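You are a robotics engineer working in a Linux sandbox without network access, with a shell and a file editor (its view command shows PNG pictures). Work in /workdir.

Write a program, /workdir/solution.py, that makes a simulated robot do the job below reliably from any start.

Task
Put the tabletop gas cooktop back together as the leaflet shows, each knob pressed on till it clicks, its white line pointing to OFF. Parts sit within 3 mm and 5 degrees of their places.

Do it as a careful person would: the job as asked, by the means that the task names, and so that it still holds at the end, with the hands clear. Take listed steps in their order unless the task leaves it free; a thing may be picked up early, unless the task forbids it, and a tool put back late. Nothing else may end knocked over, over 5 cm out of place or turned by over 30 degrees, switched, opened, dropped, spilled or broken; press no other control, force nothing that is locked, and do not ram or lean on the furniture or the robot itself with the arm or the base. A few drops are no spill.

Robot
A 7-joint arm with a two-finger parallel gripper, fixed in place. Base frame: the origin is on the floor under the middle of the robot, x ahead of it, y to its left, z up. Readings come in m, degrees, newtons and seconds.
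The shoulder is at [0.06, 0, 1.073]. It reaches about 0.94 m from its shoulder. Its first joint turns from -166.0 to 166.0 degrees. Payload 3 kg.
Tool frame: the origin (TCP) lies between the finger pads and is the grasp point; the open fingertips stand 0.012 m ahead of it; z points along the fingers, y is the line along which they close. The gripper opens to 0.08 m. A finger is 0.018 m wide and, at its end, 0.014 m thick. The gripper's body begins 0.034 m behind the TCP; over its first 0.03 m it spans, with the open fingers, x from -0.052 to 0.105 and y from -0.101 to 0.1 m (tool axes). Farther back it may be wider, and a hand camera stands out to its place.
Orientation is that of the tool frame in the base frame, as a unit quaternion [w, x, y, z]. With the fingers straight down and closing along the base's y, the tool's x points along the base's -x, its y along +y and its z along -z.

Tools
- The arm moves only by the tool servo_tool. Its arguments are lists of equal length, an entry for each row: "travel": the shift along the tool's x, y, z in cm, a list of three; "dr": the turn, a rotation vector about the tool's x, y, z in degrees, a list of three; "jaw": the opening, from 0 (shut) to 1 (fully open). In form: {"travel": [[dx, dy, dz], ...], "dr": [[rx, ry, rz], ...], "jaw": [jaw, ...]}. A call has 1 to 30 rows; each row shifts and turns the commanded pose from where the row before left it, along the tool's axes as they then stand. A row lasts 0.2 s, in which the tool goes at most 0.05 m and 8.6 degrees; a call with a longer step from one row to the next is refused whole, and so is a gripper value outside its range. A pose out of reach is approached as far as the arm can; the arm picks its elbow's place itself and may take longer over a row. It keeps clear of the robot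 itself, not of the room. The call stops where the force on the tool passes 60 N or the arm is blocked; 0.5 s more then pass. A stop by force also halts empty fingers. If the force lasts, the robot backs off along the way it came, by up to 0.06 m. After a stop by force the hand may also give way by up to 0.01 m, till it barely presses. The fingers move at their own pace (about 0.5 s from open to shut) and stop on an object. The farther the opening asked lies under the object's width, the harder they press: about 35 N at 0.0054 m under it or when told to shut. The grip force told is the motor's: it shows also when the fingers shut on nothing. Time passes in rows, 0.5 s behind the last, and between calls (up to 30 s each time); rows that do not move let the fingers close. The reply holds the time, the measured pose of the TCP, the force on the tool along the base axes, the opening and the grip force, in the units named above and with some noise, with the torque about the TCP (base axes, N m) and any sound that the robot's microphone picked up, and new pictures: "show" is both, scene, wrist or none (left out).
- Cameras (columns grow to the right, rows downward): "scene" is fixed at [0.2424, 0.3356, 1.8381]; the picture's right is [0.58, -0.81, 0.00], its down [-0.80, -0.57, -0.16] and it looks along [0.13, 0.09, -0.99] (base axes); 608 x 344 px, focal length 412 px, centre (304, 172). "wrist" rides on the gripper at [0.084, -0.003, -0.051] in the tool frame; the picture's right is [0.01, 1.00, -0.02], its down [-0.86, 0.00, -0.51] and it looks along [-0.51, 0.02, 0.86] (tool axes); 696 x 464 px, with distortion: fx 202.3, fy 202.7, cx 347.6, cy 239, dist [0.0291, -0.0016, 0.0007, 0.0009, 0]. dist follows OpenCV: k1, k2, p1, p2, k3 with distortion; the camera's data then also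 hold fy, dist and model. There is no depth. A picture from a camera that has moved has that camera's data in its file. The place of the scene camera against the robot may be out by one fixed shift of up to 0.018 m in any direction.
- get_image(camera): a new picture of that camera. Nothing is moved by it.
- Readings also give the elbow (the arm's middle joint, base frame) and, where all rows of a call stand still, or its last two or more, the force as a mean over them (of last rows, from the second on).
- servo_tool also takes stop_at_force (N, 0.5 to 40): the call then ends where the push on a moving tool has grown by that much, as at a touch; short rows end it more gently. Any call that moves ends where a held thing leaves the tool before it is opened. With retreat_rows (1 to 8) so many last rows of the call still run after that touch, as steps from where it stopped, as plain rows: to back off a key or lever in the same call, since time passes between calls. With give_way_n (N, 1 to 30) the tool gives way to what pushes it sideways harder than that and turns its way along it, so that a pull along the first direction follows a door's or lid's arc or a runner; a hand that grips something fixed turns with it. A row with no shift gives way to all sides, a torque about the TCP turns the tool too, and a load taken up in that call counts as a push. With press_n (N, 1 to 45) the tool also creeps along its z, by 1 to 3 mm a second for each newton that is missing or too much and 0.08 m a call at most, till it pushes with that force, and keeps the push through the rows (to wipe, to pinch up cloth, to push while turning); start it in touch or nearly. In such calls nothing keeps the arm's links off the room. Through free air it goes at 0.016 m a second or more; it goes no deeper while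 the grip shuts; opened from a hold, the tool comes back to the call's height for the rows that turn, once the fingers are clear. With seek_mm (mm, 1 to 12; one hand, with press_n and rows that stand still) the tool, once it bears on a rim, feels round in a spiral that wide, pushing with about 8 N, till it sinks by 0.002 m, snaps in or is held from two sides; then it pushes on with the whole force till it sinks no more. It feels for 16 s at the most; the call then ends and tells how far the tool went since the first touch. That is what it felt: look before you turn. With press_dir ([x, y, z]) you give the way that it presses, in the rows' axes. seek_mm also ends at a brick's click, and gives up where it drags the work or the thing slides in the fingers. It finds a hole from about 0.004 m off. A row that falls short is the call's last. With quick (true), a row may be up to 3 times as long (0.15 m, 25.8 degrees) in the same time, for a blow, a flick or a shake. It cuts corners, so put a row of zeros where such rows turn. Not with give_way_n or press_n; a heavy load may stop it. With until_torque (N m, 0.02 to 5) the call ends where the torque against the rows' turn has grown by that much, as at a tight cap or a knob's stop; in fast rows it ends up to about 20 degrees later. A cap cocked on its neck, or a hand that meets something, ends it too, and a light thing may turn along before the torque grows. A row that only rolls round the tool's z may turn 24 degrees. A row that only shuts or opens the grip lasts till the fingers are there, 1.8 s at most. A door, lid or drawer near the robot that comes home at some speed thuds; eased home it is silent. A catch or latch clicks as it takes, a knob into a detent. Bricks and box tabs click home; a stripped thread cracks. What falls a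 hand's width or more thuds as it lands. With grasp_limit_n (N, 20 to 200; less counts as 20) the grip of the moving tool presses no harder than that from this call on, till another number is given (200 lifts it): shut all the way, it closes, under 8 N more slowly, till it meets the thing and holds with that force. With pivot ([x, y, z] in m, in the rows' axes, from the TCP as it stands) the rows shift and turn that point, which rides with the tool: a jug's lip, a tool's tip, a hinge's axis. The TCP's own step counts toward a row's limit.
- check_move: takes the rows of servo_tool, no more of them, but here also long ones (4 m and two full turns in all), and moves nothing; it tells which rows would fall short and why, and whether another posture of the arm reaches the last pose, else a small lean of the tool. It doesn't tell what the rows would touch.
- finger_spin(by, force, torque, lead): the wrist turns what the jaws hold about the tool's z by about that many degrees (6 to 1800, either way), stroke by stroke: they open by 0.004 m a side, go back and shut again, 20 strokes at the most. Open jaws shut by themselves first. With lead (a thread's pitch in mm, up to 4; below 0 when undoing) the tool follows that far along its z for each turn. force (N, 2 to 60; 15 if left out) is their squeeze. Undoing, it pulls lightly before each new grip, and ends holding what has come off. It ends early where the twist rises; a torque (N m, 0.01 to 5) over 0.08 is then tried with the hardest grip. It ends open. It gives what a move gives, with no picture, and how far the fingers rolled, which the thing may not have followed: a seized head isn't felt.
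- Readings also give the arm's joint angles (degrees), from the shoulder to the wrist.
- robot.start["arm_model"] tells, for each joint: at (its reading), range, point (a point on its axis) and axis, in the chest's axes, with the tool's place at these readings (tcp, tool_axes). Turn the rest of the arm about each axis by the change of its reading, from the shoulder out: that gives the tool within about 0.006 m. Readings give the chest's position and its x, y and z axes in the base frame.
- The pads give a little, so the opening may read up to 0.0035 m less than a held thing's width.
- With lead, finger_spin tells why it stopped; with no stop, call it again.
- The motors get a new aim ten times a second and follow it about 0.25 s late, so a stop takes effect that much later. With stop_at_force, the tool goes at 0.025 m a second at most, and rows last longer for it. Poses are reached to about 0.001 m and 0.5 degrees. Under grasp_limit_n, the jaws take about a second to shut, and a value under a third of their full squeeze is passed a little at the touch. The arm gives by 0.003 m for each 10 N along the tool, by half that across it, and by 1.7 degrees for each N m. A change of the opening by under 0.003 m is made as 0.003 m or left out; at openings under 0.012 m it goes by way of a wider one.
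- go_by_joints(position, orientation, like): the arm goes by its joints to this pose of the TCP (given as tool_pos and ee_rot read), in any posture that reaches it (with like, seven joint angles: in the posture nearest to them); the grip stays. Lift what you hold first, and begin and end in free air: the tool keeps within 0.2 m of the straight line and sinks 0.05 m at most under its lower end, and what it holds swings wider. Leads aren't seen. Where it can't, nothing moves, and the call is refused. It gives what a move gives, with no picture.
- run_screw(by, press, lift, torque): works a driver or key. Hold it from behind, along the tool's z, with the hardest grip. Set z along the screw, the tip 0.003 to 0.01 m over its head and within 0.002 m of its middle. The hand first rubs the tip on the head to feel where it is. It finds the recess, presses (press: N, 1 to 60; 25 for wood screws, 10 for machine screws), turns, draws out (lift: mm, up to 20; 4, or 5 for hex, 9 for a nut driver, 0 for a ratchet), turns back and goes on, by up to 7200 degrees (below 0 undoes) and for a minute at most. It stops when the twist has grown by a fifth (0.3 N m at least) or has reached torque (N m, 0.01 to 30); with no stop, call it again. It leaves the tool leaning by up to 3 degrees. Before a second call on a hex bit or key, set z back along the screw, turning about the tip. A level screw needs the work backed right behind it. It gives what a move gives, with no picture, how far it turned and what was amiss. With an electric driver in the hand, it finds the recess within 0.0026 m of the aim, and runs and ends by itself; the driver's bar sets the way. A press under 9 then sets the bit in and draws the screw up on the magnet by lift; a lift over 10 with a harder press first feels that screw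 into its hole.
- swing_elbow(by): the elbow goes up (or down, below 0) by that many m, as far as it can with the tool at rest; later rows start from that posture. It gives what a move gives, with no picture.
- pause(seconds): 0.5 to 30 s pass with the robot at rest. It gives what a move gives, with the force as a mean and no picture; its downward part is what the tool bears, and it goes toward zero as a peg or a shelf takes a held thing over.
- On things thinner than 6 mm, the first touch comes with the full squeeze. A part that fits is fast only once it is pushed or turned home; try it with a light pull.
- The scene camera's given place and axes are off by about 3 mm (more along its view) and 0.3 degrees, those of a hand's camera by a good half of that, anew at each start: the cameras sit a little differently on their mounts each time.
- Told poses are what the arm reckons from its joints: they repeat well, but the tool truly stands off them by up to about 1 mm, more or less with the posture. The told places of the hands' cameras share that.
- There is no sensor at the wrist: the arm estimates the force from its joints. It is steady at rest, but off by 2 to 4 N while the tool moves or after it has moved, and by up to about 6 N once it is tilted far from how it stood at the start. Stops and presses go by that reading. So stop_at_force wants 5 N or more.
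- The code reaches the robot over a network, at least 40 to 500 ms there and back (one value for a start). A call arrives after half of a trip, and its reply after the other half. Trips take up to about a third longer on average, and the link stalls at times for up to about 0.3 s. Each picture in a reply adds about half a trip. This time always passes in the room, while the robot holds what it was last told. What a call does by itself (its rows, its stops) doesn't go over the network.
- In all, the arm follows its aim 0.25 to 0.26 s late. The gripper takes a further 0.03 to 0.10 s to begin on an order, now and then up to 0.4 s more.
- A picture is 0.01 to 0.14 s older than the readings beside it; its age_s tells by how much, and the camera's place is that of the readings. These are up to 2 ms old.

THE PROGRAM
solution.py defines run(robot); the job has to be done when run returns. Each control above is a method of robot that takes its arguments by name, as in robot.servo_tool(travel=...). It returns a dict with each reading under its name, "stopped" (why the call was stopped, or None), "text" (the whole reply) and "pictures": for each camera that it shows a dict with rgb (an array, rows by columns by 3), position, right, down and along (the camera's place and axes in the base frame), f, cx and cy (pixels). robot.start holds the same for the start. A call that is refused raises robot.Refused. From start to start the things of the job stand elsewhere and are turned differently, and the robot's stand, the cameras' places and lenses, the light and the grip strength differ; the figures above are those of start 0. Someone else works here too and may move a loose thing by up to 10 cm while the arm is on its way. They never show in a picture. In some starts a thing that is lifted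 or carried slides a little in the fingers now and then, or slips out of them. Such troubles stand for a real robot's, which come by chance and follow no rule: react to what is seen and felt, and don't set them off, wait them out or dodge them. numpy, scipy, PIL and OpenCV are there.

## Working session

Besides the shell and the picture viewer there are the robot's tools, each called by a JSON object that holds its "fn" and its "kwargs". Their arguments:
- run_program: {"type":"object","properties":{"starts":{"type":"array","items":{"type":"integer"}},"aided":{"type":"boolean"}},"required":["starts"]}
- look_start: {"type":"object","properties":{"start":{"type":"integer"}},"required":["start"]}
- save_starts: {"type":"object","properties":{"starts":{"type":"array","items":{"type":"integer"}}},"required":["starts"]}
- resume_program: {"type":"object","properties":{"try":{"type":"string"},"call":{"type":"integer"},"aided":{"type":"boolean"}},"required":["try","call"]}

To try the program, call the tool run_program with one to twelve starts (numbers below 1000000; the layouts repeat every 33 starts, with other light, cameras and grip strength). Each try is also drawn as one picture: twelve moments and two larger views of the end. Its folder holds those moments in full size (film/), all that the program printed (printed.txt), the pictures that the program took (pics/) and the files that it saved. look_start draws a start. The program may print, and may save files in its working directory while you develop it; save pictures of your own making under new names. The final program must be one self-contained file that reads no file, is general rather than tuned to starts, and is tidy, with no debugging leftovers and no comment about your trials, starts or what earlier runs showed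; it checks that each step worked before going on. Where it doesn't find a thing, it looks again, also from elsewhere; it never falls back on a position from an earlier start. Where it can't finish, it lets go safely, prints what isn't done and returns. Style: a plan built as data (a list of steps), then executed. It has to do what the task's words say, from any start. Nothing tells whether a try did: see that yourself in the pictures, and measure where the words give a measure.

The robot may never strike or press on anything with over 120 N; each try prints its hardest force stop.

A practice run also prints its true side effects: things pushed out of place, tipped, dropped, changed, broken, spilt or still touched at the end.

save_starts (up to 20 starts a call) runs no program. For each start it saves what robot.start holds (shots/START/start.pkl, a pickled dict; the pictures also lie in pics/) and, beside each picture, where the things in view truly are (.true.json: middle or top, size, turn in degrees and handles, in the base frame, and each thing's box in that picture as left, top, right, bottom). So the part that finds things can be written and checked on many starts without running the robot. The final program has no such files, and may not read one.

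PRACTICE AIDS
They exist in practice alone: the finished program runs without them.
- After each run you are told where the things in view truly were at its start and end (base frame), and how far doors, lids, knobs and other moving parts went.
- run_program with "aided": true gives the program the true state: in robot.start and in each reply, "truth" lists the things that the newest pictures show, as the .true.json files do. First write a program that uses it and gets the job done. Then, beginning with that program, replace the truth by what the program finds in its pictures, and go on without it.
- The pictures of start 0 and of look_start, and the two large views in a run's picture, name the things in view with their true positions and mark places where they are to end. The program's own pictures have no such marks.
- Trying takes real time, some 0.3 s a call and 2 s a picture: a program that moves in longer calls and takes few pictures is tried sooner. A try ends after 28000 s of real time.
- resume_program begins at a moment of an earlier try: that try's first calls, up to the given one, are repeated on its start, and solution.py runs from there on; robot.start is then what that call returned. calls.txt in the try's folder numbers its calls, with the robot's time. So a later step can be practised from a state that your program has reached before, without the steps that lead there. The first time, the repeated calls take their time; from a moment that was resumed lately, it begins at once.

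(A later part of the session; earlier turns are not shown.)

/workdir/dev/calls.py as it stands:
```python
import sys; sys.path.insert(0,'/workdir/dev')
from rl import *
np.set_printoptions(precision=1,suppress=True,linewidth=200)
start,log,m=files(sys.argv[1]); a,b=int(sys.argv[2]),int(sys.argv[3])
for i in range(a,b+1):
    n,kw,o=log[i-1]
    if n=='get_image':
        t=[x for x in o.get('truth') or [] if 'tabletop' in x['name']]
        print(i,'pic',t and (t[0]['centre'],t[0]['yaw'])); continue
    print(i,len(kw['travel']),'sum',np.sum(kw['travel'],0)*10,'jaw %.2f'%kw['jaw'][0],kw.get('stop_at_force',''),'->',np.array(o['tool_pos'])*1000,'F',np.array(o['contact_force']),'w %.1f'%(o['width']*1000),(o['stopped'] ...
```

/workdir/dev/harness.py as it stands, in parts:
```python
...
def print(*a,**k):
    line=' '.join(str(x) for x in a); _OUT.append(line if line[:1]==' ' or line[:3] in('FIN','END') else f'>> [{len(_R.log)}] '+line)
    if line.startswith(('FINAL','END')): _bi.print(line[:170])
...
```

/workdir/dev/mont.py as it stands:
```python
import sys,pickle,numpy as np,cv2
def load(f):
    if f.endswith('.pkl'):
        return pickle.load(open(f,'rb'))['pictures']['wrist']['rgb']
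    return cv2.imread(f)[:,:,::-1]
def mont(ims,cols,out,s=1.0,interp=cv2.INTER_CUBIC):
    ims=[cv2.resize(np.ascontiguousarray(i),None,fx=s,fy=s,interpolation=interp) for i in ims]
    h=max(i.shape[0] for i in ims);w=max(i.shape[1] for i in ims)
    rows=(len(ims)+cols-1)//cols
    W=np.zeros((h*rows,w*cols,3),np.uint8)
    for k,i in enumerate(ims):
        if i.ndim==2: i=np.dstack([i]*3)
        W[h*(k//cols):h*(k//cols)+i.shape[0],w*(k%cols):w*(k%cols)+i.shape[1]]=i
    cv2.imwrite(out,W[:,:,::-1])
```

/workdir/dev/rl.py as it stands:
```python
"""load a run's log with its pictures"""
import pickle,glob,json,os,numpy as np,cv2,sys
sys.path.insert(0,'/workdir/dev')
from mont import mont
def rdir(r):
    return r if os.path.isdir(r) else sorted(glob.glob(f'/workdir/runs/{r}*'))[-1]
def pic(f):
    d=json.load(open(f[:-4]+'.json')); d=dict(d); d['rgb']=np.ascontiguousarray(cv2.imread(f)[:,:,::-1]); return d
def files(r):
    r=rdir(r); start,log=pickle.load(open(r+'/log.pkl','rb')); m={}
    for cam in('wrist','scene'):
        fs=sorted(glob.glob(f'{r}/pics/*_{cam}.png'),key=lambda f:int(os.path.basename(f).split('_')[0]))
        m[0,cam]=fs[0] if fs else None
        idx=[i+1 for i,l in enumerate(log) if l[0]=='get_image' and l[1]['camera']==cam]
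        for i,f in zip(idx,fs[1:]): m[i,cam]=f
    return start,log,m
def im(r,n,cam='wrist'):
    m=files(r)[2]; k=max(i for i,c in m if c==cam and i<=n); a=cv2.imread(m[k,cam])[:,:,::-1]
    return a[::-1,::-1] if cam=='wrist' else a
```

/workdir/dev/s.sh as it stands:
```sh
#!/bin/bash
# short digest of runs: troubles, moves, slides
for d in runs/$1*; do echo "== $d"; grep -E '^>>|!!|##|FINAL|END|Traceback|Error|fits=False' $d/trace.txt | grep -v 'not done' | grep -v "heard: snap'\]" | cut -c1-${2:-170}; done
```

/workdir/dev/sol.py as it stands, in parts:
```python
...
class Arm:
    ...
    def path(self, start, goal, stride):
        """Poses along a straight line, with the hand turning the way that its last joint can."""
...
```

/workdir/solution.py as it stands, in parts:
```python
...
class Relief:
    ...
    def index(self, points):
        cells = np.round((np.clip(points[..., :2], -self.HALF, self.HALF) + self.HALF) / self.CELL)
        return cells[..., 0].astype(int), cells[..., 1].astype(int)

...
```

```bash
cd /workdir && dev/s.sh 012 150 | awk 'NR<=70'; grep -A14 "sits small drip" runs/012_start1/trace.txt | cut -c1-190
```

```text
== runs/012_start1
>> [50] large drip bowl: it doesn't sit in its place
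>> [98] small drip bowl: it doesn't sit in its place
>> [121] small drip bowl: it doesn't sit in its place
>> [146] small drip bowl: it doesn't sit in its place
>> [169] small drip bowl: it doesn't sit in its place
>> [197] small drip bowl: it doesn't sit in its place
>> [225] small drip bowl: it doesn't sit in its place
>> [248] small drip bowl: it doesn't sit in its place
>> [272] small drip bowl: it doesn't sit in its place
FINAL BAD 1.1/-1 0.7/-0 247.5/-58 221.1/-58 265.0/-72 279.0/-72 217.3/-51/y-0 311.4/-50/y-44 382.8/-53/y8 315.0/-53/y-169 clicks 0
END cpu 28 calls 275 t 399 fmax 5
== runs/012_start10
      [110] !!MOVED large burner head [0.623, 0.584, 0.821] 0 -> [0.625, 0.581, 0.821] 0
      [110] !!MOVED small drip bowl [0.743, 0.401, 0.813] 0 -> [0.745, 0.398, 0.813] 0
      [110] !!MOVED tabletop gas cooktop [0.659, 0.483, 0.787] 0 -> [0.661, 0.48, 0.787] 0
      [111] !!MOVED small burner head [0.745, 0.396, 0.822] 0 -> [0.747, 0.394, 0.852] 0
      [112] !!MOVED small burner head [0.747, 0.394, 0.852] 0 -> [0.743, 0.381, 0.879] 0
      [114] !!MOVED small burner head [0.743, 0.381, 0.878] 0 -> [0.761, 0.39, 0.878] 0
>> [115] small burner head: it doesn't sit in its place
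      [116] !!MOVED small burner head [0.761, 0.39, 0.878] 0 -> [0.737, 0.378, 0.888] 4
>> [117] small burner head: it isn't where it was seen
      [118] !!MOVED small burner head [0.738, 0.378, 0.888] 5 -> [0.761, 0.131, 1.026] 4
      [120] !!MOVED small burner head [0.761, 0.131, 1.026] 4 -> [0.583, 0.409, 1.026] 4
      [122] !!MOVED small burner head [0.583, 0.409, 1.025] 4 -> [0.396, 0.68, 1.026] 4
>> [123] small burner head: it isn't where it was seen
      [125] !!MOVED small burner head [0.396, 0.68, 1.025] 3 -> [0.583, 0.408, 1.026] 4
      [127] !!MOVED small burner head [0.583, 0.408, 1.025] 3 -> [0.761, 0.132, 1.026] 3
>> [128] small burner head: it isn't where it was seen
      [130] !!MOVED small burner head [0.761, 0.132, 1.026] 3 -> [0.583, 0.408, 1.025] 2
      [132] !!MOVED small burner head [0.583, 0.408, 1.024] 2 -> [0.396, 0.68, 1.025] 2
>> [133] small burner head: it isn't where it was seen
      [135] !!MOVED small burner head [0.396, 0.68, 1.025] 1 -> [0.582, 0.41, 1.024] 1
      [137] !!MOVED small burner head [0.582, 0.41, 1.024] 1 -> [0.76, 0.132, 1.024] 1
>> [138] small burner head: the camera can't be brought to the place
>> [138] small burner head: the camera can't be brought to the place
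>> [138] small burner head: the camera can't be brought to the place
      [140] !!MOVED small burner head [0.76, 0.131, 1.025] 1 -> [0.573, 0.403, 1.023] 0
FINAL BAD 0.7/0 1.2/0 1.5/0 170.0/202/t1 219.7/-70 283.2/-70 222.9/-50/y0 205.5/-50/y-8 289.4/-52/y146 201.4/-52/y146 clicks 0
END cpu 42 calls 141 t 278 fmax 4
== runs/012_start11
      [26] !!MOVED large drip bowl [0.476, 0.475, 0.762] 0 -> [0.513, 0.457, 0.762] 0
>> [27] large drip bowl: it has been moved
FINAL OK 0.2/-0 2.0/-0 1.2/-0 2.0/-0 0.8/1 1.4/0 0.8/-0/y0 2.0/-0/y0 1.0/-1/y0 1.4/-1/y-1 clicks 2
END cpu 34 calls 292 t 426 fmax 41
== runs/012_start4
      [26] !!MOVED large drip bowl [0.494, 0.497, 0.766] 0 -> [0.477, 0.53, 0.766] 0
>> [27] large drip bowl: it has been moved
>> [74] small drip bowl: it doesn't sit in its place
>> [101] small drip bowl: it doesn't sit in its place
>> [124] small drip bowl: it doesn't sit in its place
      [302] ## servo_tool {'press_n': 10, 'seek_mm': 3} ['the tool went since the first touch: [-0.0017, -0.0005, -0.0107]', 'stopped in row 3: it san
      [338] ## servo_tool {'press_n': 10, 'seek_mm': 3} ['the tool went since the first touch: [-0.0042, 0.0001, -0.0116]', 'stopped in row 3: it sank
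FINAL BAD 1.9/-1 3.5/-1 1.0/-1 3.5/-1 1.0/-1 2.5/-1 1.2/-1/y-1 1.5/-1/y-0 2.9/-1/y-0 3.4/-1/y-0 clicks 2
END cpu 31 calls 354 t 428 fmax 46
  [96 t=158 cpu=0.0] sits small drip bowl False 0.62 off [0.8 0.8 1.2] ERR [-0.3  0.4  1.6] tilt 0.3/0
  [98 t=161 cpu=0.1] follow_cooktop 0.57 0.68 vs cal [-0.3 -0.  -0. ] yaw 0.07
  [98 t=161 cpu=0.0] sits small drip bowl False 0.62 off [0.4 0.1 1.2] ERR [-0.3  0.4  1.6] tilt 0.3/0
>> [98] small drip bowl: it doesn't sit in its place
  [100 t=165 cpu=0.1] measure small drip bowl True 0.95 at [115.7  31.1  -1.7] yaw 120 lean 0.3 ERR [ 0.7  0.3 -1.2] tilt 0.3/0
  [100 t=165 cpu=0.2] choose_grasp w=3 cost 0.0 fits=True at [26.3 45.5 17.5] twist -3 tilt 0 slack 47
  [103 t=168 cpu=0.4] measure small drip bowl True 0.79 at [116.   30.4  -0.5] yaw 120 lean 0.3 ERR [ 0.2 -0.1 -0.1] tilt 0.3/0
  [108 t=175 cpu=0.2] check_hold w=3.9 score 0.63 d=[-0.2  0.2  0. ] r=[-0.2 -0.3 -0. ] ERR [ 0.7 -0.3  0.6] tilt 0.2/0 at [116.1  30.   24.1] yaw 120 lean 0.2
  [111 t=178 cpu=0.2] check_hold w=3.9 score 0.71 d=[-0.1 -0.2  0.2] r=[ 0.2 -0.   0. ] ERR [ 0.7 -1.1  0.4] tilt 0.2/0 at [114.9  30.2  38. ] yaw 120 lean 0.2
  [111 t=178 cpu=0.0] follow_cooktop 0.46 0.42 vs cal [-1.2  0.3 -0. ] yaw -0.07
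  [113 t=180 cpu=0.2] check_hold w=3.9 score 0.67 d=[ 0.3  0.4 -0.4] r=[-0.3  0.2  0. ] ERR [-0.3 -1.   1.1] tilt 0.3/0 at [114.5  29.3  21.7] yaw 120 lean 0.3
  [113 t=180 cpu=0.0] follow_cooktop 0.47 0.26 vs cal [-0.7  0.4 -0. ] yaw -0.04
  [115 t=185 cpu=0.0] lower True [-0.4 -0.   0.8]
  [115] release at [115.   29.8   1. ] yaw 120 lean 0.2 F [0.8, -0.2, 0.9]
  [119 t=189 cpu=0.0] follow_cooktop 0.44 0.75 vs cal [-0.6 -0.1 -0. ] yaw -0.10
  [119 t=189 cpu=0.0] sits small drip bowl False 0.79 off [-0.1  0.5  1. ] ERR [0.5 0.1 1.5] tilt 0.2/0
  [121 t=192 cpu=0.1] follow_cooktop 0.56 0.75 vs cal [-0.5  0.1 -0. ] yaw 0.05
  [121 t=192 cpu=0.0] sits small drip bowl False 0.79 off [-0.1 -0.1  1. ] ERR [0.5 0.1 1.5] tilt 0.2/0
>> [121] small drip bowl: it doesn't sit in its place
  [123 t=196 cpu=0.1] measure small drip bowl True 0.93 at [114.5  30.4  -2. ] yaw 120 lean 0.3 ERR [ 0.8  0.6 -1.6] tilt 0.3/0
  [123 t=196 cpu=0.2] choose_grasp w=3 cost 0.0 fits=True at [26.3 45.5 17.5] twist -3 tilt 0 slack 48
  [126 t=199 cpu=0.3] measure small drip bowl True 0.69 at [114.9  29.9  -0.7] yaw 120 lean 0.9 ERR [ 0.6  0.3 -0.3] tilt 0.9/0
  [131 t=206 cpu=0.2] check_hold w=3.9 score 0.68 d=[-0.1  0.3 -0.8] r=[-0.4 -0.5 -0. ] ERR [ 0.6 -0.3  0.6] tilt 0.3/0 at [113.4  30.3  25.1] yaw 120 lean 0.3
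  [134 t=209 cpu=0.2] check_hold w=3.9 score 0.70 d=[-0.2 -0.4  0.2] r=[ 0.2 -0.1  0. ] ERR [-0.  -0.9  0.1] tilt 0.3/0 at [115.1  30.4  37.7] yaw 120 lean 0.3
  [134 t=209 cpu=0.0] follow_cooktop 0.42 0.40 vs cal [-2.   0.5 -0. ] yaw 0.06
  [136 t=211 cpu=0.2] check_hold w=3.9 score 0.68 d=[ 0.2  0.3 -0.4] r=[-0.2  0.1 -0. ] ERR [ 0.1 -0.6  0.6] tilt 0.1/0 at [115.1  29.2  21.1] yaw 120 lean 0.1
  [136 t=211 cpu=0.0] follow_cooktop 0.49 0.24 vs cal [-1.5  0.9 -0. ] yaw 0.08
  [139 t=217 cpu=0.0] lower True [-0.4 -0.3  1.2] [ 0.5 -0.3  0.8]
  [139] release at [115.3  30.4   0.5] yaw 120 lean 0.4 F [-0.7, -2.6, -0.4]
  [144 t=223 cpu=0.0] follow_cooktop 0.48 0.73 vs cal [-1.3 -0.1 -0. ] yaw -0.13
  [144 t=223 cpu=0.0] sits small drip bowl False 0.69 off [0.1 1.7 0.5] ERR [ 0.7 -0.2  1. ] tilt 0.4/0
  [146 t=226 cpu=0.1] follow_cooktop 0.58 0.71 vs cal [-0.9  0.1 -0. ] yaw 0.11
  [146 t=226 cpu=0.0] sits small drip bowl False 0.69 off [-0.3  1.   0.5] ERR [ 0.7 -0.2  1. ] tilt 0.4/0
>> [146] small drip bowl: it doesn't sit in its place
  [148 t=229 cpu=0.1] measure small drip bowl True 0.97 at [114.4  31.2  -2. ] yaw 120 lean 0.2 ERR [ 0.7  0.3 -1.5] tilt 0.2/0
  [148 t=229 cpu=0.2] choose_grasp w=3 cost 0.0 fits=True at [26.3 45.5 17.5] twist -3 tilt 0 slack 47
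  [151 t=232 cpu=0.3] measure small drip bowl True 0.70 at [114.9  30.4  -0.4] yaw 120 lean 0.4 ERR [ 0.1 -0.4  0. ] tilt 0.4/0
  [156 t=240 cpu=0.2] check_hold w=3.6 score 0.63 d=[ 0.3 -0.   0.3] r=[-0.9 -0.4  0. ] ERR [ 0.1 -0.7  0.3] tilt 1.0/1 at [115.   30.4  22.8] yaw 120 lean 1.0
  [159 t=242 cpu=0.2] check_hold w=3.6 score 0.69 d=[-0.1 -0.2  0.2] r=[ 0.1 -0.  -0. ] ERR [ 0.3 -1.1  0.6] tilt 0.1/0 at [115.4  29.5  38.1] yaw 120 lean 0.1
  [159 t=242 cpu=0.0] follow_cooktop 0.46 0.41 vs cal [-1.4  0.4 -0. ] yaw 0.20
  [161 t=244 cpu=0.2] check_hold w=3.6 score 0.64 d=[ 0.2  0.3 -0.2] r=[-0.2  0.1 -0. ] ERR [ 0.5 -0.6  1. ] tilt 0.2/0 at [115.6  29.3  21.6] yaw 120 lean 0.2
  [161 t=244 cpu=0.0] follow_cooktop 0.48 0.22 vs cal [-1.1  0.5 -0. ] yaw 0.01
  [163 t=250 cpu=0.0] lower True [0.1 0.  1.3]
  [163] release at [115.   30.2   1.2] yaw 120 lean 0.2 F [0.3, 1.7, -1.5]
  [167 t=255 cpu=0.0] follow_cooktop 0.47 0.76 vs cal [-1.3 -0.2 -0. ] yaw -0.16
  [167 t=255 cpu=0.0] sits small drip bowl False 0.70 off [0.1 1.3 1.2] ERR [ 1.1 -0.4  1.7] tilt 0.2/0
  [169 t=258 cpu=0.1] follow_cooktop 0.59 0.69 vs cal [-0.8  0.  -0. ] yaw 0.07
  [169 t=258 cpu=0.0] sits small drip bowl False 0.70 off [-0.3  0.6  1.2] ERR [ 1.1 -0.4  1.7] tilt 0.2/0
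>> [169] small drip bowl: it doesn't sit in its place
  [171 t=262 cpu=0.1] measure small drip bowl True 0.95 at [114.2  31.   -1.9] yaw 120 lean 0.4 ERR [ 1.3  0.3 -1.4] tilt 0.4/0
  [171 t=262 cpu=0.2] choose_grasp w=3 cost 0.0 fits=True at [26.3 45.5 17.5] twist -3 tilt 0 slack 48
  [174 t=265 cpu=0.4] measure small drip bowl True 0.74 at [114.5  30.4  -0.6] yaw 120 lean 0.6 ERR [ 0.9 -0.1 -0.1] tilt 0.6/0
  [179 t=272 cpu=0.2] check_hold w=3.7 score 0.67 d=[-0.2  0.4 -0.6] r=[-0.4 -0.4 -0. ] ERR [ 0.4 -0.7  0.5] tilt 0.0/0 at [114.   30.   25.1] yaw 120 lean 0.0
  [182 t=275 cpu=0.2] check_hold w=3.7 score 0.70 d=[-0.2 -0.4  0.3] r=[ 0.3 -0.1  0. ] ERR [ 0.6 -1.3 -0. ] tilt 0.3/0 at [115.6  30.   37.5] yaw 120 lean 0.3
  [182 t=275 cpu=0.0] follow_cooktop 0.45 0.44 vs cal [-2.2  0.5 -0. ] yaw 0.03
  [184 t=277 cpu=0.2] check_hold w=3.7 score 0.67 d=[ 0.3  0.4 -0.5] r=[-0.3  0.2  0. ] ERR [ 0.2 -0.4  0.9] tilt 0.7/0 at [114.9  29.5  21.4] yaw 120 lean 0.7
  [184 t=277 cpu=0.0] follow_cooktop 0.47 0.26 vs cal [-2.  1. -0.] yaw 0.11
  [190 t=286 cpu=0.0] lower True [-0.2 -0.5  0.1] [-0.3 -0.6  0.1] [ 0.6 -0.9  0.5] [ 0.2 -0.7  0.8] [ 0.2 -0.5  0.2]
  [190] release at [115.6  29.7   0.4] yaw 120 lean 0.2 F [-0.9, -2.7, 0.0]
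  [195 t=292 cpu=0.0] follow_cooktop 0.46 0.73 vs cal [-1.7 -0.2 -0. ] yaw -0.13
  [195 t=292 cpu=0.0] sits small drip bowl False 0.74 off [0.1 1.5 0.4] ERR [1.2 0.1 0.8] tilt 0.2/0
  [197 t=295 cpu=0.1] follow_cooktop 0.55 0.71 vs cal [-1.3 -0.1 -0. ] yaw 0.09
  [197 t=295 cpu=0.0] sits small drip bowl False 0.74 off [-0.2  0.8  0.4] ERR [1.2 0.1 0.8] tilt 0.2/0
>> [197] small drip bowl: it doesn't sit in its place
  [199 t=298 cpu=0.1] measure small drip bowl True 0.97 at [114.3  31.3  -1.7] yaw 120 lean 0.3 ERR [ 1.5  0.7 -1.3] tilt 0.3/0
  [199 t=298 cpu=0.2] choose_grasp w=3 cost 0.0 fits=True at [26.3 45.5 17.5] twist -3 tilt 0 slack 47
  [202 t=303 cpu=0.3] measure small drip bowl True 0.71 at [114.7  30.4  -0.3] yaw 120 lean 0.3 ERR [0.8 0.2 0.1] tilt 0.3/0
  [207 t=310 cpu=0.1] check_hold w=3.7 score 0.67 d=[-0.3  0.5  0.1] r=[-0.1 -0.4 -0. ] ERR [-0.  -0.9  0.7] tilt 0.1/0 at [113.8  30.8  24.3] yaw 120 lean 0.1
  [210 t=313 cpu=0.1] check_hold w=3.7 score 0.70 d=[-0.1 -0.1  0.1] r=[ 0.1 -0.   0. ] ERR [ 0.5 -0.1  0.4] tilt 0.2/0 at [114.9  30.1  38. ] yaw 120 lean 0.2
  [210 t=313 cpu=0.0] follow_cooktop 0.46 0.44 vs cal [-2.7  0.2 -0. ] yaw 0.03
  [212 t=315 cpu=0.1] check_hold w=3.7 score 0.66 d=[ 0.3  0.4 -0.4] r=[-0.3  0.2  0. ] ERR [ 0.4 -0.4  0.1] tilt 0.2/0 at [114.5  29.1  21.7] yaw 120 lean 0.1
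  [212 t=315 cpu=0.0] follow_cooktop 0.52 0.23 vs cal [-1.7 -0.  -0. ] yaw -0.03
  [214 t=317 cpu=0.1] check_hold w=3.7 score 0.67 d=[-0.1 -0.2  0.2] r=[ 0.1 -0.1 -0. ] ERR [ 0.2 -0.4  0.9] tilt 0.1/0 at [115.4  30.   20.5] yaw 120 lean 0.0
  [214 t=317 cpu=0.0] follow_cooktop 0.46 0.22 vs cal [-2.5  0.7 -0. ] yaw 0.11
  [219 t=325 cpu=0.0] lower True [-0.3 -0.6  1.3] [-0.2 -0.5  1.1] [ 0.1 -0.5  0.9] [ 0.5 -0.1  0.8]
  [219] release at [115.2  30.3   0.9] yaw 120 lean 0.1 F [-1.8, -4.2, 0.1]
  [223 t=329 cpu=0.0] follow_cooktop 0.50 0.71 vs cal [-2.3 -0.1 -0. ] yaw -0.13
  [223 t=329 cpu=0.0] sits small drip bowl False 0.71 off [-0.1  1.5  0.9] ERR [ 1.3 -0.   1.3] tilt 0.1/0
  [225 t=332 cpu=0.0] follow_cooktop 0.56 0.66 vs cal [-1.8 -0.1 -0. ] yaw 0.12
  [225 t=332 cpu=0.0] sits small drip bowl False 0.71 off [-0.5  1.   0.9] ERR [ 1.3 -0.   1.3] tilt 0.1/0
>> [225] small drip bowl: it doesn't sit in its place
  [227 t=335 cpu=0.0] measure small drip bowl True 0.97 at [114.   31.4  -2. ] yaw 120 lean 0.3 ERR [ 1.5  0.5 -1.5] tilt 0.3/0
  [227 t=335 cpu=0.1] choose_grasp w=3 cost 0.0 fits=True at [26.3 45.5 17.5] twist -3 tilt 0 slack 47
  [230 t=338 cpu=0.3] measure small drip bowl True 0.69 at [114.5  30.5  -0.4] yaw 120 lean 0.2 ERR [ 0.8 -0.1  0.1] tilt 0.2/0
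  [235 t=346 cpu=0.1] check_hold w=3.6 score 0.65 d=[-0.1  0.8 -0.2] r=[-0.4 -0.1 -0. ] ERR [-0.3 -0.   0.8] tilt 0.3/0 at [114.3  30.4  24.4] yaw 120 lean 0.3
  [238 t=348 cpu=0.1] check_hold w=3.6 score 0.71 d=[-0.1 -0.3  0.3] r=[ 0.2 -0.1  0. ] ERR [ 0.1 -0.3  0.8] tilt 0.2/0 at [115.6  29.7  37.4] yaw 120 lean 0.2
  [238 t=348 cpu=0.0] follow_cooktop 0.51 0.40 vs cal [-3.2  0.5 -0. ] yaw 0.21
  [240 t=351 cpu=0.1] check_hold w=3.6 score 0.66 d=[ 0.2  0.4 -0.3] r=[-0.2  0.1  0. ] ERR [-0.  -0.5  0.6] tilt 0.4/0 at [114.4  30.2  21.2] yaw 120 lean 0.4
  [240 t=351 cpu=0.0] follow_cooktop 0.44 0.26 vs cal [-3.   0.5 -0. ] yaw 0.15
  [242 t=355 cpu=0.0] lower True [-0.4 -0.3  1.3]
  [242] release at [115.2  29.8   1.4] yaw 120 lean 0.2 F [0.2, 0.5, -0.9]
  [246 t=360 cpu=0.0] follow_cooktop 0.44 0.70 vs cal [-2.6  0.3 -0. ] yaw 0.14
  [246 t=360 cpu=0.0] sits small drip bowl False 0.69 off [-0.1  0.1  1.4] ERR [ 0.6 -0.6  1.8] tilt 0.2/0
  [248 t=363 cpu=0.0] follow_cooktop 0.53 0.70 vs cal [-2.5  0.3 -0. ] yaw 0.18
  [248 t=363 cpu=0.0] sits small drip bowl False 0.69 off [-0.3 -0.1  1.4] ERR [ 0.6 -0.6  1.8] tilt 0.2/0
>> [248] small drip bowl: it doesn't sit in its place
  [250 t=366 cpu=0.0] measure small drip bowl True 0.93 at [114.2  30.7  -1.8] yaw 120 lean 0.4 ERR [ 1.3 -0.  -1.4] tilt 0.3/0
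  [250 t=366 cpu=0.1] choose_grasp w=3 cost 0.0 fits=True at [26.3 45.5 17.5] twist -3 tilt 0 slack 48
  [253 t=369 cpu=0.3] measure small drip bowl True 0.76 at [114.6  30.1  -0.6] yaw 120 lean 0.5 ERR [ 0.8 -0.4 -0.2] tilt 0.5/0
  [258 t=376 cpu=0.1] check_hold w=3.7 score 0.67 d=[-0.3  0.3 -0.7] r=[-0.3 -0.1 -0. ] ERR [-0.1 -0.7  0.3] tilt 0.1/0 at [114.8  30.2  24.9] yaw 120 lean 0.1
  [261 t=379 cpu=0.1] check_hold w=3.7 score 0.73 d=[-0.2 -0.4  0.2] r=[ 0.2 -0.1  0. ] ERR [ 0.1 -0.9  0.9] tilt 0.3/0 at [115.1  30.4  37.4] yaw 120 lean 0.3
  [261 t=379 cpu=0.0] follow_cooktop 0.48 0.41 vs cal [-3.6  0.7 -0. ] yaw 0.26
  [263 t=381 cpu=0.1] check_hold w=3.7 score 0.68 d=[ 0.2  0.3 -0.3] r=[-0.2  0.2  0. ] ERR [ 0.2 -0.2  0.9] tilt 0.1/0 at [115.5  29.   21.5] yaw 120 lean 0.0
  [263 t=381 cpu=0.0] follow_cooktop 0.48 0.27 vs cal [-3.3  0.8 -0. ] yaw 0.18
  [265 t=386 cpu=0.0] lower True [ 0.2 -0.1  1.4]
  [265] release at [115.1  30.    1.5] yaw 120 lean 0.0 F [-0.3, 0.8, -1.2]
  [270 t=392 cpu=0.0] follow_cooktop 0.49 0.70 vs cal [-3.1 -0.  -0. ] yaw -0.04
  [270 t=392 cpu=0.0] sits small drip bowl False 0.76 off [-0.2  1.3  1.5] ERR [ 0.1 -0.1  1.9] tilt 0.0/0
  [272 t=395 cpu=0.0] follow_cooktop 0.59 0.69 vs cal [-2.6  0.2 -0. ] yaw 0.24
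  [272 t=395 cpu=0.0] sits small drip bowl False 0.76 off [-0.5  0.5  1.5] ERR [ 0.1 -0.1  1.9] tilt 0.0/0
>> [272] small drip bowl: it doesn't sit in its place
>> [273] not done: small drip bowl
>> [273] not done: large burner head
>> [273] not done: small burner head
>> [273] not done: large burner cap
>> [273] not done: small burner cap
>> [273] not done: large pan support
>> [273] not done: small pan support
>> [273] not done: left knob
>> [273] not done: right knob
FINAL BAD 1.1/-1 0.7/-0 247.5/-58 221.1/-58 265.0/-72 279.0/-72 217.3/-51/y-0 311.4/-50/y-44 382.8/-53/y8 315.0/-53/y-169 clicks 0
END cpu 28 calls 275 t 399 fmax 5
```

```bash
cd /workdir && awk '/sits large burner head/{f=1} f' runs/012_start10/trace.txt | head -16 | cut -c1-170; python dev/calls.py 012_start10 105 112; python - <<'E'
import sys; sys.path.insert(0,'/workdir/dev')
from rl import *
import inspect; print(inspect.getsource(mont))
E
```

```text
  [92 t=171 cpu=0.0] sits large burner head True 0.89 off [ 0.2 -0.9  0. ] ERR [-1.4  0.1 -0.1] tilt 0.0/0
  [94 t=175 cpu=0.1] measure small burner head True 0.80 at [ 134.6 -160.8  -50. ] yaw 57 lean 0.1 ERR [-1.3 -0.  -0.1] tilt 0.1/0
  [94 t=175 cpu=0.2] choose_grasp w=43 cost 0.0 fits=True at [ 0.   0.  18.5] twist 2 tilt 0 slack 198
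  [97 t=180 cpu=0.1] measure small burner head True 0.84 at [ 134.5 -160.9  -49.7] yaw 57 lean 0.2 ERR [-1.5  0.   0.2] tilt 0.2/0
  [102 t=188 cpu=0.0] check_hold w=42.7 score 0.94 d=[-0.7 -0.9  0.4] r=[ 0.3 -0.2 -0. ] ERR [-0.1  0.5 -0. ] tilt 0.2/0 at [ 135.2 -160.9  -24.9] yaw 57 lean 0.2
  [105 t=193 cpu=0.0] check_hold w=42.9 score 0.90 d=[ 0.2  0.1 -0.1] r=[-0.1  0.1  0. ] ERR [-1.1  0.3 -0.2] tilt 0.2/0 at [114.4  29.8  38.9] yaw 60 lean 0.2
  [105 t=193 cpu=0.0] follow_cooktop 0.58 0.46 vs cal [-0.7  0.4 -0. ] yaw 0.09
  [107 t=196 cpu=0.0] check_hold w=42.9 score 0.87 d=[-0.3  0.   0.2] r=[ 0.  -0.1 -0. ] ERR [-0.9  0.8 -0.6] tilt 0.2/0 at [115.2  30.   21.6] yaw 60 lean 0.2
  [107 t=196 cpu=0.0] follow_cooktop 0.36 0.49 vs cal [-0.5  0.7  0. ] yaw 0.07
  [109 t=200 cpu=0.0] lower True [0.1 0.2 0.3]
  [109] release at [114.9  30.2   7.3] yaw 60 lean 0.1 F [-1.8, -0.1, -0.5]
      [110] !!MOVED large burner head [0.623, 0.584, 0.821] 0 -> [0.625, 0.581, 0.821] 0
      [110] !!MOVED small drip bowl [0.743, 0.401, 0.813] 0 -> [0.745, 0.398, 0.813] 0
      [110] !!MOVED tabletop gas cooktop [0.659, 0.483, 0.787] 0 -> [0.661, 0.48, 0.787] 0
      [111] !!MOVED small burner head [0.745, 0.396, 0.822] 0 -> [0.747, 0.394, 0.852] 0
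      [112] !!MOVED small burner head [0.747, 0.394, 0.852] 0 -> [0.743, 0.381, 0.879] 0
105 pic ([0.659, 0.483, 0.787], -57.0)
106 3 sum [-1.1  0.5 17.4] jaw 0.00 12 -> [741.8 400.8 845.1] F [-1.2 -0.3 -0.5] w 42.9 
107 pic ([0.659, 0.483, 0.787], -57.0)
108 1 sum [ 0.1 -0.2  3. ] jaw 0.00 12 -> [741.9 400.9 841.2] F [-1.3  0.1 -0.3] w 42.9 
109 7 sum [ 0.  -0.1 10.2] jaw 0.00 7.0 -> [742.  400.9 831. ] F [-1.8 -0.1 -0.5] w 42.9 
110 1 sum [ 0. -0.  0.] jaw 0.71  -> [740.9 402.8 831.2] F [-2.7  2.5 -0.5] w 56.5 
111 4 sum [  0.    0.1 -30. ] jaw 0.71  -> [742.  400.5 861.4] F [-1.3 -0.2 -0.8] w 56.8 
112 1 sum [ 10.    1.9 -26.4] jaw 1.00  -> [732.6 397.1 887.8] F [-0.3  0.5 -1.8] w 79.8 
def mont(ims,cols,out,s=1.0,interp=cv2.INTER_CUBIC):
    ims=[cv2.resize(np.ascontiguousarray(i),None,fx=s,fy=s,interpolation=interp) for i in ims]
    h=max(i.shape[0] for i in ims);w=max(i.shape[1] for i in ims)
    rows=(len(ims)+cols-1)//cols
    W=np.zeros((h*rows,w*cols,3),np.uint8)
    for k,i in enumerate(ims):
        if i.ndim==2: i=np.dstack([i]*3)
        W[h*(k//cols):h*(k//cols)+i.shape[0],w*(k%cols):w*(k%cols)+i.shape[1]]=i
    cv2.imwrite(out,W[:,:,::-1])
```

```bash
cd /workdir && python - <<'E'
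import sys; sys.path.insert(0,'/workdir/dev')
from rl import *
mont([im('012_start10',n)[120:380,198:498] for n in (107,113,116)],3,'/workdir/pics/m.png',1.6)
E
```

```text
(no output)
```

View /workdir/pics/m.png

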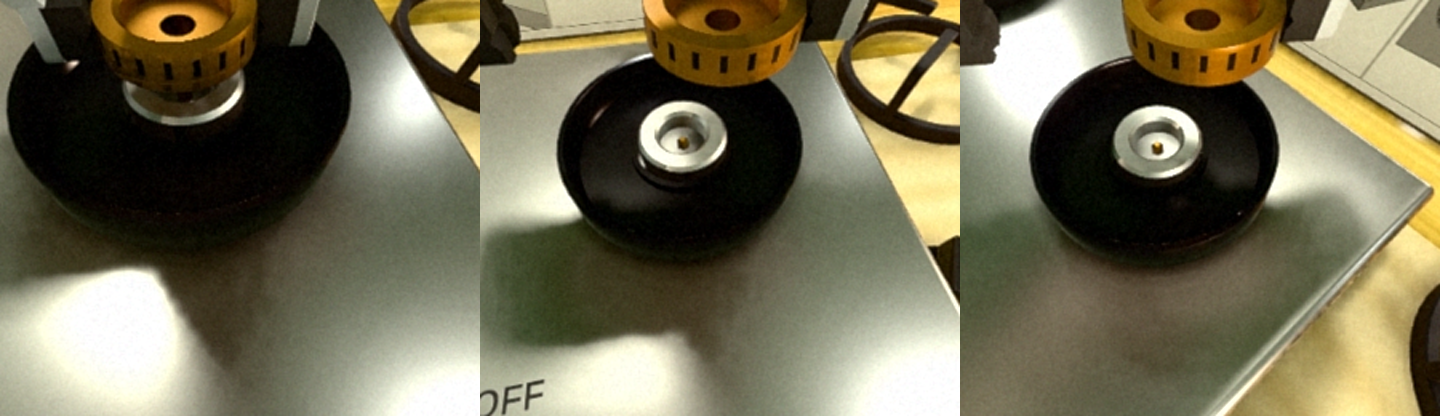

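```bash
cd /workdir && cat > dev/x1.py <<'E'

def run(robot):
    import numpy as np
    np.set_printoptions(precision=1,suppress=True)
    def sv(tag,tr=(0,0,0),dr=(0,0,0),jaw=0,n=1,pic=True,**k):
        o=robot.servo_tool(travel=[[x/10/n for x in tr]]*n,dr=[[x/n for x in dr]]*n,jaw=[jaw/80]*n,**k)
        T={t['name']:t for t in (o.get('truth') or [])}
        h=T.get('small burner head'); c=T.get('tabletop gas cooktop')
        print(tag,np.array(o['tool_pos'])*1000,'w %.1f'%(o['width']*1000),'ff',o['finger_force'],'F',o['contact_force'],h and (h['centre'],h['tilt'],h['yaw']),c and c['centre'][:2],(o['stopped'] or '')[:30])
    robot.get_image(camera='wrist')
    sv('hold')
    sv('open46',jaw=46.5)
    sv('open50',jaw=50)
    sv('up',tr=(0,0,-4),jaw=50,n=2)
    sv('down',tr=(0,0,7),jaw=50,n=4)
    sv('up',tr=(0,0,-7),jaw=50,n=2)
    sv('down',tr=(0,0,14),jaw=50,n=4)
    sv('up',tr=(0,0,-14),jaw=50,n=2)
    sv('down',tr=(0,0,4),jaw=50,n=4)
    sv('x',tr=(4,0,0),jaw=50,n=4)
    sv('x',tr=(-4,0,0),jaw=50,n=4)
    sv('up',tr=(0,0,-4),jaw=50,n=2)
E
cp dev/x1.py solution.py
```

```text
(no output)
```

{"fn": "resume_program", "kwargs": {"try": "012_start10", "call": 109, "aided": true}}

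```text
start 10: the program ran to its end; ended at 220 s after 13 calls; force stops 0; side effects: none; picture: runs/013_start10/film.png
truly, at the start (base frame, m): large drip bowl middle [0.371, 0.671, 0.763], turned -57.0 degrees; large burner head middle [0.527, 0.33, 0.764], turned -124.0 degrees; large burner cap middle [0.415, 0.516, 0.762], turned 3.0 degrees; large pan support middle [0.514, 0.776, 0.78], turned -57.0 degrees; small drip bowl middle [0.672, 0.158, 0.763], turned -55.0 degrees; small burner head middle [0.593, 0.28, 0.764], turned 4.0 degrees; small burner cap middle [0.466, 0.452, 0.762], turned -152.0 degrees; small pan support middle [0.911, 0.278, 0.78], turned -155.0 degrees; cooktop knob middle [0.285, 0.751, 0.767], turned 137.0 degrees; cooktop knob middle [0.755, 0.256, 0.767], turned 89.0 degrees
truly, at the end (base frame, m): large drip bowl middle [0.624, 0.583, 0.813], turned -55.0 degrees; large burner head middle [0.623, 0.583, 0.821], turned -107.0 degrees; large burner cap middle [0.415, 0.516, 0.762], turned 3.0 degrees; large pan support middle [0.514, 0.776, 0.78], turned -57.0 degrees; small drip bowl middle [0.743, 0.4, 0.813], turned -52.0 degrees; small burner head middle [0.744, 0.399, 0.821], turned 5.0 degrees; small burner cap middle [0.467, 0.451, 0.762], turned -152.0 degrees; small pan support middle [0.911, 0.278, 0.78], turned -155.0 degrees; cooktop knob middle [0.285, 0.751, 0.767], turned 137.0 degrees; cooktop knob middle [0.755, 0.256, 0.767], turned 89.0 degrees; tabletop gas cooktop middle [0.659, 0.482, 0.787], turned -57.0 degrees; cooktop board middle [0.62, 0.457, 0.75], turned -57.0 degrees; cooktop leaflet middle [0.924, 0.621, 0.879], turned -56.0 degrees
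hold [742.  400.7 831.2] w 42.9 ff 68.2 F [-1.8, -0.1, -0.5] ([0.743, 0.4, 0.822], 0, 7.0) [0.659, 0.483] 
open46 [741.8 400.9 830.9] w 46.7 ff 0.1 F [-3.1, 0.2, -1.2] ([0.744, 0.399, 0.822], 0, 6.0) [0.659, 0.482] 
open50 [741.3 401.8 830.9] w 49.4 ff 0.1 F [-3.2, 1.7, -0.9] ([0.744, 0.399, 0.822], 0, 6.0) [0.659, 0.482] 
up [741.4 402.1 834. ] w 49.4 ff 0.1 F [-2.3, 2.3, -2.7] ([0.744, 0.399, 0.825], 0, 6.0) [0.659, 0.482] 
down [741.3 402.  830.4] w 49.4 ff 0.1 F [-4.4, 1.5, 3.1] ([0.744, 0.399, 0.821], 0, 6.0) [0.659, 0.482] 
up [741.2 401.7 834.5] w 49.4 ff 0.0 F [-2.0, 2.3, -2.4] ([0.744, 0.399, 0.825], 0, 6.0) [0.659, 0.482] 
down [741.9 402.5 830.3] w 49.4 ff 0.0 F [-8.2, -0.2, 13.4] ([0.744, 0.399, 0.821], 0, 6.0) [0.659, 0.482] 
up [742.  400.7 834.3] w 49.8 ff 0.0 F [-0.1, 1.4, -0.7] ([0.744, 0.399, 0.821], 0, 5.0) [0.659, 0.482] 
down [741.8 401.  831. ] w 49.8 ff 0.0 F [-0.2, 0.7, -0.3] ([0.744, 0.399, 0.821], 0, 5.0) [0.659, 0.482] 
x [738.8 399.  831.2] w 49.8 ff 0.0 F [-0.1, 1.3, -0.1] ([0.744, 0.399, 0.821], 0, 5.0) [0.659, 0.482] 
x [741.9 400.7 830.8] w 49.8 ff 0.1 F [-0.2, -0.1, 0.1] ([0.744, 0.399, 0.821], 0, 5.0) [0.659, 0.482] 
up [742.1 400.7 835.1] w 49.8 ff 0.0 F [-0.6, 0.5, -0.1] ([0.744, 0.399, 0.821], 0, 5.0) [0.659, 0.482]
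```

```bash
cd /workdir && python - <<'E'
s=open('dev/x1.py').read()
s=s[:s.index("    sv('hold')")]+'''    sv('open50',jaw=49.5)
    sv('up',tr=(0,0,-30),jaw=49.5,n=3)
    sv('close',jaw=0)
    sv('down',tr=(0,0,30),jaw=0,n=20,stop_at_force=7)
    sv('open50',jaw=49.5)
    sv('tw',dr=(0,0,10),jaw=49.5,n=2)
    sv('tw',dr=(0,0,-10),jaw=49.5,n=2)
    sv('up',tr=(0,0,-4),jaw=49.5,n=2)
    sv('down',tr=(0,0,4),jaw=49.5,n=4)
    sv('pitch',dr=(0,10,0),jaw=49.5,n=2)
    sv('pitch',dr=(0,-20,0),jaw=49.5,n=4)
    sv('pitch',dr=(0,10,0),jaw=49.5,n=2)
    sv('up',tr=(0,0,-4),jaw=49.5,n=2)
'''
open('solution.py','w').write(s)
E
```

```text
(no output)
```

{"fn": "resume_program", "kwargs": {"try": "012_start10", "call": 109, "aided": true}}

```text
start 10: the program ran to its end; ended at 225 s after 14 calls; force stops 0; side effects: none; picture: runs/014_start10/film.png
truly, at the start (base frame, m): large drip bowl middle [0.371, 0.671, 0.763], turned -57.0 degrees; large burner head middle [0.527, 0.33, 0.764], turned -124.0 degrees; large burner cap middle [0.415, 0.516, 0.762], turned 3.0 degrees; large pan support middle [0.514, 0.776, 0.78], turned -57.0 degrees; small drip bowl middle [0.672, 0.158, 0.763], turned -55.0 degrees; small burner head middle [0.593, 0.28, 0.764], turned 4.0 degrees; small burner cap middle [0.466, 0.452, 0.762], turned -152.0 degrees; small pan support middle [0.911, 0.278, 0.78], turned -155.0 degrees; cooktop knob middle [0.285, 0.751, 0.767], turned 137.0 degrees; cooktop knob middle [0.755, 0.256, 0.767], turned 89.0 degrees
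truly, at the end (base frame, m): large drip bowl middle [0.623, 0.584, 0.813], turned -55.0 degrees; large burner head middle [0.623, 0.584, 0.821], turned -107.0 degrees; large burner cap middle [0.415, 0.516, 0.762], turned 3.0 degrees; large pan support middle [0.514, 0.776, 0.78], turned -57.0 degrees; small drip bowl middle [0.743, 0.401, 0.813], turned -52.0 degrees; small burner head middle [0.743, 0.401, 0.821], turned 11.0 degrees; small burner cap middle [0.466, 0.451, 0.762], turned -152.0 degrees; small pan support middle [0.911, 0.278, 0.78], turned -155.0 degrees; cooktop knob middle [0.285, 0.751, 0.767], turned 137.0 degrees; cooktop knob middle [0.755, 0.256, 0.767], turned 89.0 degrees; tabletop gas cooktop middle [0.658, 0.483, 0.787], turned -57.0 degrees; cooktop board middle [0.62, 0.457, 0.75], turned -57.0 degrees; cooktop leaflet middle [0.924, 0.621, 0.879], turned -56.0 degrees
open50 [741.4 401.6 831. ] w 49.6 ff 0.1 F [-2.7, 2.8, -1.1] ([0.744, 0.398, 0.822], 0, 6.0) [0.659, 0.481] 
up [742.1 400.6 860.9] w 49.8 ff 0.0 F [-0.4, -0.6, -1.3] ([0.745, 0.397, 0.852], 0, 6.0) [0.659, 0.481] 
close [742.  400.9 860.9] w 42.6 ff 67.7 F [-0.8, -0.6, -0.6] ([0.743, 0.4, 0.852], 0, 6.0) [0.659, 0.481] 
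down [742.4 400.1 830.8] w 42.6 ff 67.7 F [0.8, -0.4, -0.6] ([0.743, 0.4, 0.822], 0, 6.0) [0.659, 0.481] 
open50 [743.6 399.1 831.3] w 49.1 ff 0.1 F [2.1, -2.6, -0.1] ([0.743, 0.401, 0.822], 1, 6.0) [0.658, 0.483] 
tw [742.3 400.7 831.2] w 49.4 ff 0.1 F [-0.3, -1.5, -1.2] ([0.742, 0.402, 0.825], 8, -3.0) [0.658, 0.483] 
tw [742.5 401.  831.3] w 49.4 ff 0.1 F [0.4, 0.6, -0.8] ([0.742, 0.402, 0.825], 9, 7.0) [0.658, 0.483] 
up [742.  401.5 835.2] w 49.4 ff 0.1 F [0.3, 1.1, -0.6] ([0.742, 0.403, 0.829], 8, 7.0) [0.658, 0.483] 
down [742.6 400.8 831.4] w 49.4 ff 0.1 F [1.6, -0.2, 0.2] ([0.742, 0.402, 0.825], 7, 7.0) [0.658, 0.483] 
pitch [740.3 400.8 831. ] w 49.4 ff 0.1 F [-0.7, 0.7, -0.5] ([0.743, 0.401, 0.821], 0, 11.0) [0.658, 0.483] 
pitch [740.2 399.5 831.8] w 49.4 ff 0.0 F [0.5, 1.1, -1.4] ([0.743, 0.401, 0.821], 0, 11.0) [0.658, 0.483] 
pitch [740.1 400.  830.7] w 49.4 ff 0.0 F [-0.6, -0.4, -1.5] ([0.743, 0.401, 0.821], 0, 11.0) [0.658, 0.483] 
up [740.8 399.7 835.2] w 49.4 ff 0.1 F [-1.0, -0.4, -0.6] ([0.743, 0.401, 0.821], 0, 11.0) [0.658, 0.483]
```

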